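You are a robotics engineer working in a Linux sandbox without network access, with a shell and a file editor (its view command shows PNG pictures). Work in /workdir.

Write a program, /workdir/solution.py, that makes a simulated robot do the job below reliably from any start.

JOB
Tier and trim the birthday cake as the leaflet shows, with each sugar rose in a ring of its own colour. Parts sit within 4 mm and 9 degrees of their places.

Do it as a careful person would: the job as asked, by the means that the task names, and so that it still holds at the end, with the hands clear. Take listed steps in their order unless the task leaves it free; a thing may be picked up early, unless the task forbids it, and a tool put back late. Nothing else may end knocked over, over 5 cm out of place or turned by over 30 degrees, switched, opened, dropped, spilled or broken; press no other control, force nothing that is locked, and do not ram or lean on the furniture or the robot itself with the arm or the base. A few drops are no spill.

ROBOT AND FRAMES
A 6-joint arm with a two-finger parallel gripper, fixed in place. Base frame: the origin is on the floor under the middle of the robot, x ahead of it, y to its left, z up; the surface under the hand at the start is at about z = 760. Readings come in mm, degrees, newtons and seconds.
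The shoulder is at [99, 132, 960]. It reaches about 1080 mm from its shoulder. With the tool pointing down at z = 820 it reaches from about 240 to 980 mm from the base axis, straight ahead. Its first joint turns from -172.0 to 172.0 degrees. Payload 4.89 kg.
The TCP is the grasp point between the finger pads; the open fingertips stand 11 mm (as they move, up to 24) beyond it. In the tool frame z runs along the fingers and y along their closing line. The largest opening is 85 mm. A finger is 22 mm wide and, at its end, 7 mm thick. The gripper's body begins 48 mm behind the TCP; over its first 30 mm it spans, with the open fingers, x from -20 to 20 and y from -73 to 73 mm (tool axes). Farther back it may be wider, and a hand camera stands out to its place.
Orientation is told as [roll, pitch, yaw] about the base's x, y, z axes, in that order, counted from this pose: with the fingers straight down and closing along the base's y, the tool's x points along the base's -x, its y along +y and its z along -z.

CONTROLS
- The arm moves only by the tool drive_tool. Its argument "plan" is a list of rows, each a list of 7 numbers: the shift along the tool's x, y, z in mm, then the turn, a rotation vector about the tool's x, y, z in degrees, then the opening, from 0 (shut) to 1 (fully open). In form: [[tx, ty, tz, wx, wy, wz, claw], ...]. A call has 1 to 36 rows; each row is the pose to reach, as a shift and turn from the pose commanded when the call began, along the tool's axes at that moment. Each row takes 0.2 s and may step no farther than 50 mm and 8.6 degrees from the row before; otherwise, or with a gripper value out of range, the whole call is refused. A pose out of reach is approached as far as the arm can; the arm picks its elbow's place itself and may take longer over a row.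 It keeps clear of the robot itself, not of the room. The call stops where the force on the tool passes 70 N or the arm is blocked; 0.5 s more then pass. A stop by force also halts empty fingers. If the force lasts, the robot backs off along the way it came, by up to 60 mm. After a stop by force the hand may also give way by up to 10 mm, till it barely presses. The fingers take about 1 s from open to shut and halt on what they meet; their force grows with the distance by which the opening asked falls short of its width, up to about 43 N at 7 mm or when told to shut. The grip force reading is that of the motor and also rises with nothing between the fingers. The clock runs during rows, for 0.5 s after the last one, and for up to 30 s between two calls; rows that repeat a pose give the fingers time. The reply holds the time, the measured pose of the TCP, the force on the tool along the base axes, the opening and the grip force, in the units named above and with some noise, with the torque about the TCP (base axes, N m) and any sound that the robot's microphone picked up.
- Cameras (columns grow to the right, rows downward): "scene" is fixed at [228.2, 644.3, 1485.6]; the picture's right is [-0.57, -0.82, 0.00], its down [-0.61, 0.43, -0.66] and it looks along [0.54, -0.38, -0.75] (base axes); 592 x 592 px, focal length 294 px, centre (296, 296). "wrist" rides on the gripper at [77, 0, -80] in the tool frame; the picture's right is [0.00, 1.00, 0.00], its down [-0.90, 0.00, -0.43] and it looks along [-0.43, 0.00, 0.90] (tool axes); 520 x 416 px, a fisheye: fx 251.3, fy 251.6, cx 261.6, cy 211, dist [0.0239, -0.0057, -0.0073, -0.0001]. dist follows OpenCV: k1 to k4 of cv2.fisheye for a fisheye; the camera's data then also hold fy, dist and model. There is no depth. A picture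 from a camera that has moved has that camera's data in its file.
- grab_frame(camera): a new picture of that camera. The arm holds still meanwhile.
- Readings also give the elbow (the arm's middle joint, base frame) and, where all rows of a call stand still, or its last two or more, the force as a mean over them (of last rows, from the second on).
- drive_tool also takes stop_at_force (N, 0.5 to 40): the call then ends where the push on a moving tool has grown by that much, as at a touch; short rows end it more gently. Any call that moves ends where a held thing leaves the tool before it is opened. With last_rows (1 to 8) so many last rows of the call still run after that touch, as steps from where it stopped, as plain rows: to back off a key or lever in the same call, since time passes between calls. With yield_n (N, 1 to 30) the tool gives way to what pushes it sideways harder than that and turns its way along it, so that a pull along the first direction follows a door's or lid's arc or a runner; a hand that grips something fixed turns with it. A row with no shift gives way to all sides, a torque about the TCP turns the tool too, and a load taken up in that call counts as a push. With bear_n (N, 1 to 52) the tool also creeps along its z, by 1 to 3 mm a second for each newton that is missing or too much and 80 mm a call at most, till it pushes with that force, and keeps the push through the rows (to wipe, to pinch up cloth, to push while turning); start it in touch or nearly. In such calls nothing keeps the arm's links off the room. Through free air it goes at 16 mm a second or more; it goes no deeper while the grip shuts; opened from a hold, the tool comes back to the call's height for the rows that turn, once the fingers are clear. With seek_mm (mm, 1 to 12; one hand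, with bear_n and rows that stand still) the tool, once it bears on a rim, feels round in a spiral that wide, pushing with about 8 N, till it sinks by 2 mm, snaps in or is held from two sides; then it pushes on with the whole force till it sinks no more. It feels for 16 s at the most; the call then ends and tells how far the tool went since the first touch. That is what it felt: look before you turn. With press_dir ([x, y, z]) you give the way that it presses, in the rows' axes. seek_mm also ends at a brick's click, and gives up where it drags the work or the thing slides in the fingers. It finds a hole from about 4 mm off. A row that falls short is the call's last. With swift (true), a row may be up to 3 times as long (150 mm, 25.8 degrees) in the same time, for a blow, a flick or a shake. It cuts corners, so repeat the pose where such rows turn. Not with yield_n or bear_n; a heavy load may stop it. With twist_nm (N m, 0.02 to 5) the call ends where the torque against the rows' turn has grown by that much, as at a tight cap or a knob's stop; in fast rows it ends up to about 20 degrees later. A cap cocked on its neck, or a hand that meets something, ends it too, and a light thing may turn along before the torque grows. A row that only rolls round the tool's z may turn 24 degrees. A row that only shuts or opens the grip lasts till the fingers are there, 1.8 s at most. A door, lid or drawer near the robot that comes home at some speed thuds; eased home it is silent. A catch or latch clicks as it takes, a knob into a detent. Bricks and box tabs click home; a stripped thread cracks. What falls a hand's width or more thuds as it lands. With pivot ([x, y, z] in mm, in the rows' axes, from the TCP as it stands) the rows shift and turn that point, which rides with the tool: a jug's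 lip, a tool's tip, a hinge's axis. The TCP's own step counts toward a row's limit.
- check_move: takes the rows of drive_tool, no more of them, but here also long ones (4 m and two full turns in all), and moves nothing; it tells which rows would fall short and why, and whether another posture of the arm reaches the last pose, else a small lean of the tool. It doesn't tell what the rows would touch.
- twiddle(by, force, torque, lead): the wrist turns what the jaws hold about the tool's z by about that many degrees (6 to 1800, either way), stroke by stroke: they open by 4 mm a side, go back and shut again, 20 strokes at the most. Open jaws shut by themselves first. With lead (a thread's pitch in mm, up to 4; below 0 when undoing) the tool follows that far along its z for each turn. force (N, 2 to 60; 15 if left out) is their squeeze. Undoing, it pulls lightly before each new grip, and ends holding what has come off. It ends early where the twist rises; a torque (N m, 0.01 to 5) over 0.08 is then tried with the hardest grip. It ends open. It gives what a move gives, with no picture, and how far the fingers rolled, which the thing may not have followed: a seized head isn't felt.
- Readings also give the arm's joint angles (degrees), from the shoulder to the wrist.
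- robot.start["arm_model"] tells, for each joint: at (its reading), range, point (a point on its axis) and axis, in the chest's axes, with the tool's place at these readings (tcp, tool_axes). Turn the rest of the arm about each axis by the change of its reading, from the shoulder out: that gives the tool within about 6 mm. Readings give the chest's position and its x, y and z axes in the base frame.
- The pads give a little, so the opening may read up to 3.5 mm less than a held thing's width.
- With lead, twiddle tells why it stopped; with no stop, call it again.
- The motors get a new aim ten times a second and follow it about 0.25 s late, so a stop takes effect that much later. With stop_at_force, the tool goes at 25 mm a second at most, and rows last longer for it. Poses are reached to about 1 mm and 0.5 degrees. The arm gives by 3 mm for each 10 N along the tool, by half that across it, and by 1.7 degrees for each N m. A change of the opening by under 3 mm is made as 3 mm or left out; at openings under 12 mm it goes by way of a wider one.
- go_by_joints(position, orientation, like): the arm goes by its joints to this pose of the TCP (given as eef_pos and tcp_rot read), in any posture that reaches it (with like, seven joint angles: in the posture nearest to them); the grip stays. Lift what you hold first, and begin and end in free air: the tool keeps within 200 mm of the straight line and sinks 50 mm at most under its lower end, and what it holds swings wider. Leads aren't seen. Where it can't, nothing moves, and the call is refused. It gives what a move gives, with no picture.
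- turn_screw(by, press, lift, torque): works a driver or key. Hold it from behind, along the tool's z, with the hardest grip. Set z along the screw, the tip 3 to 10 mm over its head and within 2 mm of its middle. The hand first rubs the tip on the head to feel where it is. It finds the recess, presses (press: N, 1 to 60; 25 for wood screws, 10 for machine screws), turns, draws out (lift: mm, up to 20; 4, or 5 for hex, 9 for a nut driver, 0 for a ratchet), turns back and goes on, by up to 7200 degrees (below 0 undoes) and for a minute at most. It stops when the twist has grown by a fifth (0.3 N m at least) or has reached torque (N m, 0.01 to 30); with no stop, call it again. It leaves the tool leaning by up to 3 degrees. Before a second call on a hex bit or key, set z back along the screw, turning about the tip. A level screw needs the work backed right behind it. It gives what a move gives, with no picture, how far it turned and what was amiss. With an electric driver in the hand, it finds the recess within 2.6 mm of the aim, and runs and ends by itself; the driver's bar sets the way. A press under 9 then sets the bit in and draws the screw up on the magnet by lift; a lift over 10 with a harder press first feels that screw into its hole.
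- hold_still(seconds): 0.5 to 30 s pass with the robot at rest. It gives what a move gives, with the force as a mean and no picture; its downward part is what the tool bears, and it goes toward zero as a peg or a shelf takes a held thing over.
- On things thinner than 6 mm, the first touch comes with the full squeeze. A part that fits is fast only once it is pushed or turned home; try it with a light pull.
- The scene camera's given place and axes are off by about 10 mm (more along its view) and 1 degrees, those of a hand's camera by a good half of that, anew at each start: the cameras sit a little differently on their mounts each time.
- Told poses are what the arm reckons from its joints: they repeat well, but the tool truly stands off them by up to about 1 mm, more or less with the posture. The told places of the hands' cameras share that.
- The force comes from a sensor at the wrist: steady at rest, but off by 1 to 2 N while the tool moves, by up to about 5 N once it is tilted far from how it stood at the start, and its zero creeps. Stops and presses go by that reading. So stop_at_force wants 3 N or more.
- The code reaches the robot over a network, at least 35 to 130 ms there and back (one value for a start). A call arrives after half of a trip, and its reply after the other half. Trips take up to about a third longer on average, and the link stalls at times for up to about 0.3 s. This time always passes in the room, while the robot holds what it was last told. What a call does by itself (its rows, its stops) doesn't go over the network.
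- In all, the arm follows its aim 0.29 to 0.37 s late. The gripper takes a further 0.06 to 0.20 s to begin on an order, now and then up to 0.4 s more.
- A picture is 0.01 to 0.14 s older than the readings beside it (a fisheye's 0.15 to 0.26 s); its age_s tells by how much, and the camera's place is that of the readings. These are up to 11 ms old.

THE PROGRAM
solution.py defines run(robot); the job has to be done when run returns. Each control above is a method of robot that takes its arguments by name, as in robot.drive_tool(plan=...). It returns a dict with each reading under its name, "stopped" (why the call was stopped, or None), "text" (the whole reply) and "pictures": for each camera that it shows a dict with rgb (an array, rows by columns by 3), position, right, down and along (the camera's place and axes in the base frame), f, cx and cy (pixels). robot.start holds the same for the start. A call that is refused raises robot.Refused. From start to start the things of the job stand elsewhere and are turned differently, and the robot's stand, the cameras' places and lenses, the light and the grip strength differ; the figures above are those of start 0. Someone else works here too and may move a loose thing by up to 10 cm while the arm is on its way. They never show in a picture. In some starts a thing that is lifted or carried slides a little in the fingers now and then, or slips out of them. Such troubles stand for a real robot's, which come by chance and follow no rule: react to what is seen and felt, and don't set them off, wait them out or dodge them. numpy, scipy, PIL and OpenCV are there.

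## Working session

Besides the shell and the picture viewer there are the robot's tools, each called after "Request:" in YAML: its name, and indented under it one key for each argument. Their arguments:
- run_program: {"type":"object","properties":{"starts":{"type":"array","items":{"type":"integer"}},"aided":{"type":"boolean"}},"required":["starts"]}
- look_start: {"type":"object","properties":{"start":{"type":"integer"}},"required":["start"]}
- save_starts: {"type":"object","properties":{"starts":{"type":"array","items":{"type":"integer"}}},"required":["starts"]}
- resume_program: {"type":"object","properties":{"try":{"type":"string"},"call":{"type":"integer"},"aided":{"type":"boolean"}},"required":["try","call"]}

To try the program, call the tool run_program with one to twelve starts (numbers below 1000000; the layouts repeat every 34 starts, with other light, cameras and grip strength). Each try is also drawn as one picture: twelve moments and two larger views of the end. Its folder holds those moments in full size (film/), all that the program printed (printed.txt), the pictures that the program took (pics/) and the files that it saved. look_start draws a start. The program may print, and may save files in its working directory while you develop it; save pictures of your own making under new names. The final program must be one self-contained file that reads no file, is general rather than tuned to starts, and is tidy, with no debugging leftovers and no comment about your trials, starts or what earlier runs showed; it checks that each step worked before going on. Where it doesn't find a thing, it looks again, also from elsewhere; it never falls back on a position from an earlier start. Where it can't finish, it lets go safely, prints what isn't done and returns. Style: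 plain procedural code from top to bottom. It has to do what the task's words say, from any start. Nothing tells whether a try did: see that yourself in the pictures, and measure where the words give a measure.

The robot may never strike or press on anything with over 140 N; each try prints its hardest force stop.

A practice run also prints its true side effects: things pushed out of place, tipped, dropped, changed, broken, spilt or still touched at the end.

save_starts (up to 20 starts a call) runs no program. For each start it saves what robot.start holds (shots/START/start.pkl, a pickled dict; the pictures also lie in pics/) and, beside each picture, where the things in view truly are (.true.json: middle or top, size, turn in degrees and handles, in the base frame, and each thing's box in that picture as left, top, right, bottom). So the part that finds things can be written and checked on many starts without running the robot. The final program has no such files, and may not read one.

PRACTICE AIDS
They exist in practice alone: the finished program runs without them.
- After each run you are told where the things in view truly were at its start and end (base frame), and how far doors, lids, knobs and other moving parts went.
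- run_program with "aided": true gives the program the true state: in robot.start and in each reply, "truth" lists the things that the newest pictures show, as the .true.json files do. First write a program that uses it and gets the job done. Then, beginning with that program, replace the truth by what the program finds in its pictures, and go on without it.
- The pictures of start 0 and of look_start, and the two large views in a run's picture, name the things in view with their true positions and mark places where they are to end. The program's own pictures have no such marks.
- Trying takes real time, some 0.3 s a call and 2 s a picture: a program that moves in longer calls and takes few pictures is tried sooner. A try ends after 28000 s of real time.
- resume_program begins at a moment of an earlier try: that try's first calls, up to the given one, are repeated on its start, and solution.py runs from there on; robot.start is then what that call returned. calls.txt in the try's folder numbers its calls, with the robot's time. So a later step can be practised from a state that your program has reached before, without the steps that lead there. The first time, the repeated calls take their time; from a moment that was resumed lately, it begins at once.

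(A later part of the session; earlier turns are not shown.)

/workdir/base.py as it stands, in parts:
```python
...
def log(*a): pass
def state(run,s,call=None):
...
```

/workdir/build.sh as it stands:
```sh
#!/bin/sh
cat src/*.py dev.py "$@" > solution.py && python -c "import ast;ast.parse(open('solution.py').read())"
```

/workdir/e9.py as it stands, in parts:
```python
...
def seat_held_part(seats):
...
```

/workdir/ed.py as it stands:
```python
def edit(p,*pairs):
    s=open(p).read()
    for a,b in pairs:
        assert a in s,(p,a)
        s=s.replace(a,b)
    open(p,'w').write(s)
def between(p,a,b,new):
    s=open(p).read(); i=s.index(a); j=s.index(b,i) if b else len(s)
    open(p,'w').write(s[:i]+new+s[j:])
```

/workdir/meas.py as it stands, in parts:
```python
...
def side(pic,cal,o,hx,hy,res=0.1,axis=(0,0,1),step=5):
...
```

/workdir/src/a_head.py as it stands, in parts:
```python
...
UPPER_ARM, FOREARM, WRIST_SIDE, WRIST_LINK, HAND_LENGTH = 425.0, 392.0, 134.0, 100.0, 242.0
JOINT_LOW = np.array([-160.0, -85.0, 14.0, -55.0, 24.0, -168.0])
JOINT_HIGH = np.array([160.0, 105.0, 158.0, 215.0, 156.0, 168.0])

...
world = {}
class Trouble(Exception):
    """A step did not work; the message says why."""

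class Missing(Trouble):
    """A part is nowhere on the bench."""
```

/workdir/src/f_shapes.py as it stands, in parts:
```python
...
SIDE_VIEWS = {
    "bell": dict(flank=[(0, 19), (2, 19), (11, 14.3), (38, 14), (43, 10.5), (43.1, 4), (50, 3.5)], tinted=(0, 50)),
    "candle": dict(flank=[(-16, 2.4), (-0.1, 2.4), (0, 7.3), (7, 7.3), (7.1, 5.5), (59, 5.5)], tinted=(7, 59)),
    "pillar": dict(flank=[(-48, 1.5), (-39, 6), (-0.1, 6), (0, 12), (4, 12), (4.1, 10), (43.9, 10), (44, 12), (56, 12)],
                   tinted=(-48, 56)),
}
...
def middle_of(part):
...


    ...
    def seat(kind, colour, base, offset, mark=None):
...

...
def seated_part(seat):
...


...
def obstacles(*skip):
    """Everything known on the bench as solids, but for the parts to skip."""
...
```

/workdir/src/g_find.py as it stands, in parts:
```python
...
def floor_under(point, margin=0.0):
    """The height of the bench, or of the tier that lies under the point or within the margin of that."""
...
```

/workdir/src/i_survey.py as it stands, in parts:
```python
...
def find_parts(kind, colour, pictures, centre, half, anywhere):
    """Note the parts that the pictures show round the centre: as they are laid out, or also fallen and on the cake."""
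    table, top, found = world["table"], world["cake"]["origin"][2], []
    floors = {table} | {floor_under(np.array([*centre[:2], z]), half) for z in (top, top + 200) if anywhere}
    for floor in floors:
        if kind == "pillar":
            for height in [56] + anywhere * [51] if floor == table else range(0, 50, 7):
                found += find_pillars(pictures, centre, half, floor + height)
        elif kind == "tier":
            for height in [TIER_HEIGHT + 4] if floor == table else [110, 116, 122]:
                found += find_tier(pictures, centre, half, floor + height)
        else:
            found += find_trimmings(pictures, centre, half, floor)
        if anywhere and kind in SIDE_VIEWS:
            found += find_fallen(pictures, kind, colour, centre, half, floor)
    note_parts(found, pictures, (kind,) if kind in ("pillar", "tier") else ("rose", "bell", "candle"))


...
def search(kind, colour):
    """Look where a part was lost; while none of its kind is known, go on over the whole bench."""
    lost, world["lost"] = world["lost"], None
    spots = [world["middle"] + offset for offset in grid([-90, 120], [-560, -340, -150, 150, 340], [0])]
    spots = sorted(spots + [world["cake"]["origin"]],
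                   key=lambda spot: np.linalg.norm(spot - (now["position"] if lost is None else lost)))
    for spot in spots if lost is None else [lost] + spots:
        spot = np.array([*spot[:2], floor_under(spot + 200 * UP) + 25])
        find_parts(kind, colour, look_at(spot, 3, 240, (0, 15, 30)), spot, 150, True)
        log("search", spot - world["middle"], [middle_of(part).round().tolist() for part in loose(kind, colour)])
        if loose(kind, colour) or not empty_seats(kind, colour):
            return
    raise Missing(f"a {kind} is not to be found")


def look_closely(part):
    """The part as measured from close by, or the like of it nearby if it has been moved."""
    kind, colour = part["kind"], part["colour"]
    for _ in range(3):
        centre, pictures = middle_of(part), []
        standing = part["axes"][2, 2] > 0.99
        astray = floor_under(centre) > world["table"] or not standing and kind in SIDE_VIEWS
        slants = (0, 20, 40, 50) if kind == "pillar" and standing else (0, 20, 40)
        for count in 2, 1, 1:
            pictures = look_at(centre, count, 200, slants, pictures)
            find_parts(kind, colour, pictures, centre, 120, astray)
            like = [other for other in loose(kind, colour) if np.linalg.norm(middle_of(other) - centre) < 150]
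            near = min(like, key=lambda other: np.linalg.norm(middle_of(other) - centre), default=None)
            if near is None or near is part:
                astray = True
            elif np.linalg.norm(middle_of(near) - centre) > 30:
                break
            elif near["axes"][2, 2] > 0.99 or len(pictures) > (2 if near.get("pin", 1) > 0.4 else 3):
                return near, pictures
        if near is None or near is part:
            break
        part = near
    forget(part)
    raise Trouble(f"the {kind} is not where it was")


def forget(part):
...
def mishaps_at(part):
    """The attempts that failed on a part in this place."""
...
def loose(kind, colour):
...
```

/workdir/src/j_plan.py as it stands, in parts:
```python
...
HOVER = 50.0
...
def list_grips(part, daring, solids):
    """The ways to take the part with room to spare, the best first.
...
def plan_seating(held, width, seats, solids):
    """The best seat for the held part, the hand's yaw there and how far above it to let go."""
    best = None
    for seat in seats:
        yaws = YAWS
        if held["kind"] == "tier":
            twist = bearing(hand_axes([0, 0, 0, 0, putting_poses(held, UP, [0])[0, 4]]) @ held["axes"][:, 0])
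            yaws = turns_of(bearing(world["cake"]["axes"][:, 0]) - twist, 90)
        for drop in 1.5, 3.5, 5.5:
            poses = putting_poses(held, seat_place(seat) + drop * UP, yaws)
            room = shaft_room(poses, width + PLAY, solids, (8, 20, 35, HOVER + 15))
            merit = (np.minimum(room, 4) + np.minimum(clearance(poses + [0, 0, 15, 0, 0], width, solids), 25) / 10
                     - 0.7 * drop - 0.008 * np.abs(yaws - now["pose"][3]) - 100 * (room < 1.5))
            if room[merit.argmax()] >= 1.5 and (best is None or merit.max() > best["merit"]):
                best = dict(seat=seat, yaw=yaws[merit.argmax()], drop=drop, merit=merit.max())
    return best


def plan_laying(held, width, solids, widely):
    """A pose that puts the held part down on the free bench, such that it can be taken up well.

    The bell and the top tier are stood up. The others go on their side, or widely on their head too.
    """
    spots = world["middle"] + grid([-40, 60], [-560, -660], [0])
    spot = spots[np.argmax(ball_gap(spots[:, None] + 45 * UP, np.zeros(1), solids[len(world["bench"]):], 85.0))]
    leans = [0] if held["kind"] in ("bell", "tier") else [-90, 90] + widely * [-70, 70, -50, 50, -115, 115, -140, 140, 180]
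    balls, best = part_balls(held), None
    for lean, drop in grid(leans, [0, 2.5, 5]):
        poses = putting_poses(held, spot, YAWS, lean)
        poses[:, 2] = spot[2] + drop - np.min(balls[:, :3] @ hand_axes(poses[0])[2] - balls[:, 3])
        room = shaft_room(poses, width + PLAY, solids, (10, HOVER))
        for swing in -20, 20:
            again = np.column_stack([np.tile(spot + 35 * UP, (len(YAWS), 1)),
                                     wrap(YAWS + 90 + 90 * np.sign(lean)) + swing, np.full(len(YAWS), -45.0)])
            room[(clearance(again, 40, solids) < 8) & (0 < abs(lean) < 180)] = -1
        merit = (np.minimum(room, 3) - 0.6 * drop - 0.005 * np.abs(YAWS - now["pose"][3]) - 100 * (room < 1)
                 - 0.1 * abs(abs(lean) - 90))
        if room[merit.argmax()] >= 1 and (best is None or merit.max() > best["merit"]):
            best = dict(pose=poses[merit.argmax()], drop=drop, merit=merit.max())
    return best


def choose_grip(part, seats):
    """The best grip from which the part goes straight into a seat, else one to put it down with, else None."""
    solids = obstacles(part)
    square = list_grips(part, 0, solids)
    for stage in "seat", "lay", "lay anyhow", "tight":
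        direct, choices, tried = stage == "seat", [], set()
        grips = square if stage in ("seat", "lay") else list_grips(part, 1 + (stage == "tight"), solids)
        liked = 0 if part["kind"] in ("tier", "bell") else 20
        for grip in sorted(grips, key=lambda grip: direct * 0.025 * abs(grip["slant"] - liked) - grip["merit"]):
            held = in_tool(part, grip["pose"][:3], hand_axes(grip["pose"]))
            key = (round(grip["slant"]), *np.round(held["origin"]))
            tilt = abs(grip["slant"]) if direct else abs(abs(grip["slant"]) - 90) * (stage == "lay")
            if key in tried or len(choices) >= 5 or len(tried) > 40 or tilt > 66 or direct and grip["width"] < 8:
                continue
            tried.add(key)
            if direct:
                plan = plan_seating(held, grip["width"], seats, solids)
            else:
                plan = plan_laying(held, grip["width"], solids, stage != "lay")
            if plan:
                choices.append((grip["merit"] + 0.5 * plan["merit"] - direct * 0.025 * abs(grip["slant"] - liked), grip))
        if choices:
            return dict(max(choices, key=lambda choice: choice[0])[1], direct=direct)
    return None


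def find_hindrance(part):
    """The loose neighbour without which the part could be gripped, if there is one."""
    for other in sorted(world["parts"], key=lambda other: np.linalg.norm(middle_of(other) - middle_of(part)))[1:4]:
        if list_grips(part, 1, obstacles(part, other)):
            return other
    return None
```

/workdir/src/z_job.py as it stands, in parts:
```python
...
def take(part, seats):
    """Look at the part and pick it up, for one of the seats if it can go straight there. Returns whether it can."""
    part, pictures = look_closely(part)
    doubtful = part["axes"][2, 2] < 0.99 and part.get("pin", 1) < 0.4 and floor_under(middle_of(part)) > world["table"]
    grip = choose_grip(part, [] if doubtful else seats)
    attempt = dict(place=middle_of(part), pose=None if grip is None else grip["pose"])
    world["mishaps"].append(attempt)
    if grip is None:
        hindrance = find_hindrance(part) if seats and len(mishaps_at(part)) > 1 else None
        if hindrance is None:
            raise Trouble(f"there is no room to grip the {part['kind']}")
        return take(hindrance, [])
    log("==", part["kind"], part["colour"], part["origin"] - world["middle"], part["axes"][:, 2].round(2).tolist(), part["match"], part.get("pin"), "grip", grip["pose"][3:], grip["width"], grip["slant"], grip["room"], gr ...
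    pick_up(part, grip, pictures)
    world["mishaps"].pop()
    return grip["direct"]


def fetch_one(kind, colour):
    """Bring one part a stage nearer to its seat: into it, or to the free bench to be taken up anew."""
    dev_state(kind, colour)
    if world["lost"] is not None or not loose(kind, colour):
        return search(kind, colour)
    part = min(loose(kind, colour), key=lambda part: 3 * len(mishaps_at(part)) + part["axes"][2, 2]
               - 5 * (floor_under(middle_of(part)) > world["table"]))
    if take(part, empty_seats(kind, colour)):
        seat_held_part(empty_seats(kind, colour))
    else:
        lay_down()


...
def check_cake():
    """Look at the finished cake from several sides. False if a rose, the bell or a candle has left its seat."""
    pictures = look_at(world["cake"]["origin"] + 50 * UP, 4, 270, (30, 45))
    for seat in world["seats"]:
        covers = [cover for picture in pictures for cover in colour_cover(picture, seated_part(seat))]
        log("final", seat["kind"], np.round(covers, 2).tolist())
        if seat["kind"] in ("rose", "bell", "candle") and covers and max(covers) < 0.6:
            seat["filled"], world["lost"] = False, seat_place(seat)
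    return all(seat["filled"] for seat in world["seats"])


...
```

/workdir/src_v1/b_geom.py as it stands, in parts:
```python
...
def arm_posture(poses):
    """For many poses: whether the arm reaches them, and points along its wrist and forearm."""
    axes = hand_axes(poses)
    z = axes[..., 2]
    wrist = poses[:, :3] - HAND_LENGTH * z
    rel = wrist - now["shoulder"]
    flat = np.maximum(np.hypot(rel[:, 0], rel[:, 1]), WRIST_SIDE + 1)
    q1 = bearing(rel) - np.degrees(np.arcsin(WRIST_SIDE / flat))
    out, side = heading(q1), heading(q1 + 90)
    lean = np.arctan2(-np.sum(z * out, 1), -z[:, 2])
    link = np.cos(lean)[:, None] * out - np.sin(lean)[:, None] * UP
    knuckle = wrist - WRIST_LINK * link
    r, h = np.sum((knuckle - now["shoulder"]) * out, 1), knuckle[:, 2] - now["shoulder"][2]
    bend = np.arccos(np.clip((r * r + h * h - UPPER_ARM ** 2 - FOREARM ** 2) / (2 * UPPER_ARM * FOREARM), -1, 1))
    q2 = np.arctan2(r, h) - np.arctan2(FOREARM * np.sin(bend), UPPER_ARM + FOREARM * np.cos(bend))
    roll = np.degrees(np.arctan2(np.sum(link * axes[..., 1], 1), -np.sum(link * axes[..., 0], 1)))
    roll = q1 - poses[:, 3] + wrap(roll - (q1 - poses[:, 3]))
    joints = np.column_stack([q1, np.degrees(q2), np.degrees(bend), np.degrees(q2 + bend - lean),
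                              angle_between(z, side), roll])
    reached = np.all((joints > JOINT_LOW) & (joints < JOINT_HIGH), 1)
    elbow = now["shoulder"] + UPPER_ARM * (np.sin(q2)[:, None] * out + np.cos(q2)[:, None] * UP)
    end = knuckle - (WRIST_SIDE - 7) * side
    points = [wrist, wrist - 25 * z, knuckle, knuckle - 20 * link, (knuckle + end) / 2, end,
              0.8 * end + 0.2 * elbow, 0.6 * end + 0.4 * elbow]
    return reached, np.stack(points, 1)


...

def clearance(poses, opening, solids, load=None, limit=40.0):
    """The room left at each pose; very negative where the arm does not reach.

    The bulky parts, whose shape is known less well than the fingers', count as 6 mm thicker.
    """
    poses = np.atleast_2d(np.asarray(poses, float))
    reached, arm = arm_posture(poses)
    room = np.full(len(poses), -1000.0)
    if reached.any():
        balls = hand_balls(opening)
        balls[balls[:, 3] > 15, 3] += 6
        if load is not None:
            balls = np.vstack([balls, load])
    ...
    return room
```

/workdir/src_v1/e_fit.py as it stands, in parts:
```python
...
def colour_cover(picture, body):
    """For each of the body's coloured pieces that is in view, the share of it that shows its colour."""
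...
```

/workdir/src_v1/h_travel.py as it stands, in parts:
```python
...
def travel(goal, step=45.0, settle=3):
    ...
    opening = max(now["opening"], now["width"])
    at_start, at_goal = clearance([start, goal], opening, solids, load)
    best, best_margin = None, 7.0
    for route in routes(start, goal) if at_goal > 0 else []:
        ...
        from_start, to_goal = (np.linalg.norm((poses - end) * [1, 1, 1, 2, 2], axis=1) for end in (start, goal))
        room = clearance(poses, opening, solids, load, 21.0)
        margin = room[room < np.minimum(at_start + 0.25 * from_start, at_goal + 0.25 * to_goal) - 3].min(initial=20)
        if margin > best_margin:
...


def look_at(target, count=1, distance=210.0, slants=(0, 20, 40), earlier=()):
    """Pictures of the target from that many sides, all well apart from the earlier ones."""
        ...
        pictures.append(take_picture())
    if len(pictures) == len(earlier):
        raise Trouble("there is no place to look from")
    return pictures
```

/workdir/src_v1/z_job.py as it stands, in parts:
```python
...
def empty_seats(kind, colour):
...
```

```bash
cd /workdir && python - <<'E'
from ed import *
edit('src/a_head.py',('''JOINT_LOW = np.array([-160.0, -85.0, 14.0, -55.0, 24.0, -168.0])
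JOINT_HIGH = np.array([160.0, 105.0, 158.0, 215.0, 156.0, 168.0])''','''JOINT_LOW = np.array([-163.0, -88.0, 11.0, -58.0, 21.0, -171.0])
JOINT_HIGH = np.array([163.0, 108.0, 161.0, 218.0, 159.0, 171.0])'''),
('''class Missing(Trouble):
    """A part is nowhere on the bench."""
''','''class Missing(Trouble):
    """A part is nowhere on the bench."""


class Hidden(Trouble):
    """The hand camera cannot be brought to look at a place."""
'''))
edit('src/b_geom.py',('''    """For many poses: whether the arm reaches them, and points along its wrist and forearm."""''','''    """For many poses: how many degrees the joints have to spare, and points along the wrist and forearm."""'''),
('''    reached = np.all((joints > JOINT_LOW) & (joints < JOINT_HIGH), 1)
''','''    spare = np.minimum(joints - JOINT_LOW, JOINT_HIGH - joints).min(1)
'''),('return reached, np.stack(points, 1)','return spare, np.stack(points, 1)'),
('def clearance(poses, opening, solids, load=None, limit=40.0):','def clearance(poses, opening, solids, load=None, limit=40.0, reserve=3.0):'),
('''very negative where the arm does not reach.
''','''very negative where a joint is within the reserve of its range's end.
'''),
('''    reached, arm = arm_posture(poses)
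    room = np.full(len(poses), -1000.0)
''','''    spare, arm = arm_posture(poses)
    reached, room = spare > reserve, np.full(len(poses), -1000.0)
'''))
edit('src/h_travel.py',('''    at_start, at_goal = clearance([start, goal], opening, solids, load)
''','''    at_start, at_goal = np.maximum(clearance([start, goal], opening, solids, load, reserve=0.0), -8.0)
'''),('room = clearance(poses, opening, solids, load, 21.0)','room = clearance(poses, opening, solids, load, 21.0, 0.0)'),
('''    if len(pictures) == len(earlier):
        raise Trouble("there is no place to look from")''','''    if not pictures:
        raise Hidden("there is no place to look from")'''))
edit('src/j_plan.py',('(8, 20, 35, HOVER + 15))','(8, 20, 35, 65, 110))'))
edit('src/i_survey.py',('''        find_parts(kind, colour, look_at(spot, 3, 240, (0, 15, 30)), spot, 150, True)
''','''        try:
            find_parts(kind, colour, look_at(spot, 3, 240, (0, 15, 30)), spot, 150, True)
        except Hidden:
            continue
'''),
("astray = floor_under(centre) > world[\"table\"] or not standing and kind in SIDE_VIEWS","astray = floor_under(centre) > world[\"table\"] or (kind in SIDE_VIEWS and not standing)"),
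("for height in [56] + anywhere * [51] if floor == table else range(0, 50, 7):","for height in range(0, 50, 7) if floor > table else [56, 51] if anywhere else [56]:"))
edit('src/z_job.py',('''    for seat in world["seats"]:
        covers = [cover for picture in pictures for cover in colour_cover(picture, seated_part(seat))]
        log("final", seat["kind"], np.round(covers, 2).tolist())
        if seat["kind"] in ("rose", "bell", "candle") and covers and max(covers) < 0.6:''','''    for seat in [seat for seat in world["seats"] if seat["kind"] in ("rose", "bell", "candle")]:
        covers = [cover for picture in pictures for cover in colour_cover(picture, seated_part(seat))]
        log("final", seat["kind"], np.round(covers, 2).tolist())
        if covers and max(covers) < 0.6:'''))
E
grep -n " \* \[" src/*.py | cut -c1-170; grep "state" runs/025_start0/log.txt | awk '$1>1200 && $1<1240'
cat > a4.py <<'E'
from base import *
state(25,0,int(sys.argv[1]))
b=loose('bell','brass')[0]; print(b['origin']-world['middle'],b['axes'][:,2].round(2).tolist(),b['match'],world['middle'])
for d in 0,1,2:
    g=list_grips(b,d,obstacles(b)); print(d,len(g),[(x['pose'][3:].round().tolist(),round(x['slant']),round(x['room'],1)) for x in g[:6]], sorted({round(x['slant']) for x in g}))
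t=time.time(); print(choose_grip(b,empty_seats('bell','brass')),time.time()-t)
E
python a4.py $(grep "state" runs/025_start0/log.txt | awk '$1>1200 && $1<1240{print $3}' | tail -1)
```

```text
src/b_geom.py:96:    return np.vstack([balls, balls * [1, -1, 1, 1]])
src/g_find.py:8:    points = (centre * [1, 1, 0] + grid(side, side, heights)).reshape(len(side), len(side), len(heights), 3)
src/g_find.py:133:    offsets = radii[:, None] * [-1, -1, 1, 1] + [-1.4, 1.4, -1.4, 1.4]
src/h_travel.py:38:        from_start, to_goal = (np.linalg.norm((poses - end) * [1, 1, 1, 2, 2], axis=1) for end in (start, goal))
src/j_plan.py:111:    leans = [0] if held["kind"] in ("bell", "tier") else [-90, 90] + widely * [-70, 70, -50, 50, -115, 115, -140, 140, 180]
1204 state 634 bell brass
1220 state 641 bell brass
[ 203.1 -332.5   21.3] [0.13, 0.98, -0.17] 0.72449625 [669.9 339.3 761.2]
0 67 [([82.0, 0.0], 100, np.float64(5.8)), ([82.0, -5.0], 95, np.float64(4.9)), ([82.0, 5.0], 105, np.float64(4.9)), ([82.0, -10.0], 90, np.float64(4.1)), ([82.0, 0.0], 100, np.float64(5.8)), ([82.0, 5.0], 105, np.float64(5.4))] [-125, -120, -115, -110, 80, 85, 90, 95, 100, 105, 110, 115, 120, 125]
1 753 [([82.0, 0.0], 100, np.float64(5.8)), ([82.0, -5.0], 95, np.float64(4.9)), ([82.0, 5.0], 105, np.float64(4.9)), ([82.0, 0.0], 100, np.float64(5.8)), ([82.0, -5.0], 95, np.float64(5.2)), ([82.0, -5.0], 95, np.float64(4.7))] [-136, -131, -130, -126, -125, -121, -120, -116, -115, -111, -110, -106, -105, -101, -100, -96, -95, -91, -86, -81, -76, 75, 76, 80, 81, 85, 86, 90, 91, 95, 96, 100, 101, 105, 106, 110, 111, 115, 116, 120, 121, 125, 126, 130, 131, 136]
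2 1601 [([82.0, 0.0], 100, np.float64(5.3)), ([82.0, -5.0], 95, np.float64(4.5)), ([82.0, 5.0], 105, np.float64(4.5)), ([82.0, 0.0], 100, np.float64(5.3)), ([82.0, -5.0], 95, np.float64(4.8)), ([82.0, 5.0], 105, np.float64(4.8))] [-148, -143, -141, -140, -138, -136, -135, -133, -131, -130, -128, -126, -125, -123, -121, -120, -118, -116, -115, -113, -111, -110, -108, -106, -105, -103, -101, -100, -98, -96, -95, -93, -91, -90, -88, -86, -85, -83, -81, -80, -78, -76, 70, 75, 76, 78, 80, 81, 83, 85, 86, 88, 90, 91, 93, 95, 96, 98, 100, 101, 103, 105, 106, 108, 110, 111, 113, 115, 116, 118, 120, 121, 125, 126, 130, 131, 135, 136, 140]
None 2.865990161895752
```

```bash
cd /workdir && python - <<'E'
from ed import *
edit('src/j_plan.py',('''    The bell and the top tier are stood up. The others go on their side, or widely on their head too.
''','''    The bell and the top tier are stood up and the others laid on their side. Widely, all but
    the top tier may come down at any lean.
'''),
('''    leans = [0] if held["kind"] in ("bell", "tier") else [-90, 90] + widely * [-70, 70, -50, 50, -115, 115, -140, 140, 180]
''','''    leans = [0] if held["kind"] in ("bell", "tier") else [-90, 90]
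    if widely and held["kind"] != "tier":
        leans = [-90, 90, -70, 70, -50, 50, -115, 115, -140, 140, 180]
'''),
('''def choose_grip(part, seats):
    """The best grip from which the part goes straight into a seat, else one to put it down with, else None."""
    solids = obstacles(part)
''','''def choose_grip(part, seats, solids):
    """The best grip from which the part goes straight into a seat, else one to put it down with, else None."""
'''),
('''        if list_grips(part, 1, obstacles(part, other)):
''','''        if choose_grip(part, [], obstacles(part, other)):
'''))
edit('src/z_job.py',('choose_grip(part, [] if doubtful else seats)','choose_grip(part, [] if doubtful else seats, obstacles(part))'))
edit('src/i_survey.py',('''            pictures = look_at(centre, count, 200, slants, pictures)
''','''            try:
                pictures = look_at(centre, count, 200, slants, pictures)
            except Hidden:
                forget(part)
                raise
'''))
E
sed -i 's/choose_grip(b,empty_seats(.bell.,.brass.))/choose_grip(b,empty_seats("bell","brass"),obstacles(b))/' a4.py; python a4.py 641 | tail -1;  grep -v "  pic\|insert\|locate\|slide\|HAND\|hover\| grip [0-9]\| seat \| state " runs/025_start16/log.txt | awk '/FORCED DROP pillar/{f=1} f' | cut -c1-170 | head -32
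```

```text
{'pose': array([876.5,  33.2, 789.3,  82.3,   0. ]), 'height': 27, 'width': 28.4, 'play': 11.0, 'slant': np.float64(99.78526891725289), 'merit': np.float64(7.292451096256199), 'room': np.float64(5.794141788673642), 'direct': False} 2.3336567878723145
657 FORCED DROP pillar
657 SETBACK the pillar slipped out
669 search [94.4, 311.6, 25.0] [[664.0, 675.0, 867.0], [662.0, 563.0, 867.0], [658.0, 611.0, 867.0], [516.0, 460.0, 773.0], [661.0, 507.0, 867.0], [473.0, 463.0, 773.0]]
697 SETBACK the pillar is not where it was
726 SETBACK the pillar is not where it was
760 SETBACK the pillar is not where it was
789 SETBACK the pillar is not where it was
800 == pillar pale [99.9, 371.8, 56.4] [0.0, 0.0, 1.0] 0.73 None grip [15.0, 20.0] 23.3 20.0 10.77 True
858 seated [-1.6, -0.1, 1.2] 0.69
864 == pillar pale [98.3, 259.6, 56.4] [0.0, 0.0, 1.0] 0.85 None grip [90.0, 20.0] 23.3 20.0 12.0 True
923 seated [-0.5, -1.5, 0.9] 0.63
930 == pillar pale [93.9, 308.8, 56.4] [0.0, 0.0, 1.0] 0.78 None grip [135.0, 20.0] 23.3 20.0 12.0 True
947 FORCED DROP pillar
947 SETBACK the pillar slipped out
961 search [91.8, 299.2, 25.0] [[658.0, 503.0, 867.0], [723.0, 531.0, 778.0]]
976 == pillar pale [157.4, 179.1, 11.8] [0.12, 0.99, 0.0] 0.8 None grip [-77.1, 20.0] 23.3 -69.77 3.53 False
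994 SETBACK the fingers met something beside the pillar
1005 == pillar pale [94.4, 200.5, 56.2] [0.0, 0.0, 1.0] 0.85 None grip [-75.0, 20.0] 23.3 20.0 12.0 True
1092 seated [-0.6, 1.2, 1.7] 0.5
1104 == pillar pale [157.4, 179.8, 12.3] [0.12, 0.99, 0.0] 0.83 None grip [-66.9, 0.0] 23.3 -89.98 3.86 False
1123 lay [547.1, -211.4, 796.3, -90.0, 0.2] 0.0
1166 SETBACK the pillar is not where it was
1188 == pillar pale [-34.3, -563.8, 12.5] [0.3, 0.96, -0.0] 0.82 None grip [72.8, -60.0] 23.3 30.11 4.86 True
1255 seated [-1.2, -1.0, 1.2] 0.47
1262 == tier white [-80.9, 316.0, 68.2] [-0.0, -0.0, 1.0] 0.93 None grip [-40.4, 0.0] 16.0 -0.12 12.0 True
1275 squeeze 13.3 [4.9, 4.5, 4.9] 14.1
1296 tier down True 1.31
1306 tier [-0.1, 0.4, -0.8]
1313 == bell brass [25.0, -291.4, 2.6] [0.0, 0.0, 1.0] 0.94 None grip [-15.0, 0.0] 28.4 0.0 10.67 True
1330 FORCED DROP bell
1330 SETBACK the bell slipped out
1341 search [22.1, -283.8, 25.0] [[593.0, 17.0, 788.0]]
```

```bash
cd /workdir && python - <<'E'
from ed import *
edit('src/z_job.py',('''    part = min(loose(kind, colour), key=lambda part: 3 * len(mishaps_at(part)) + part["axes"][2, 2]
               - 5 * (floor_under(middle_of(part)) > world["table"]))
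    if take(part, empty_seats(kind, colour)):
        seat_held_part(empty_seats(kind, colour))
''','''    seats = empty_seats(kind, colour)
    surest = sorted(loose(kind, colour), key=lambda part: -part["match"] - abs(part["axes"][2, 2]))[:len(seats)]
    part = min(surest, key=lambda part: 3 * len(mishaps_at(part)) + part["axes"][2, 2]
               - 5 * (floor_under(middle_of(part)) > world["table"]))
    if take(part, seats):
        seat_held_part(seats)
'''))
E
./build.sh; ls runs | awk -F_ '$1>=13{printf "%s ",$0}'; du -sh runs; df -h . | tail -1
```

```text
013_start0 013_start11 013_start2 013_start5 014_start1 014_start3 014_start4 014_start6 014_start7 014_start8 015_start11 016_start6 017_start0 018_start40 018_start42 018_start46 018_start47 018_start54 018_start56 019_start14 019_start16 019_start17 019_start19 019_start23 020_start12 020_start3 021_start3 022_start12 022_start3 023_start102 023_start104 023_start107 023_start109 023_start111 023_start112 023_start113 023_start115 023_start117 023_start120 024_start115 024_start120 025_start0 025_start10 025_start16 025_start4 6.3G	runs
/dev/vda        252G  7.8G   74G  10% /
```

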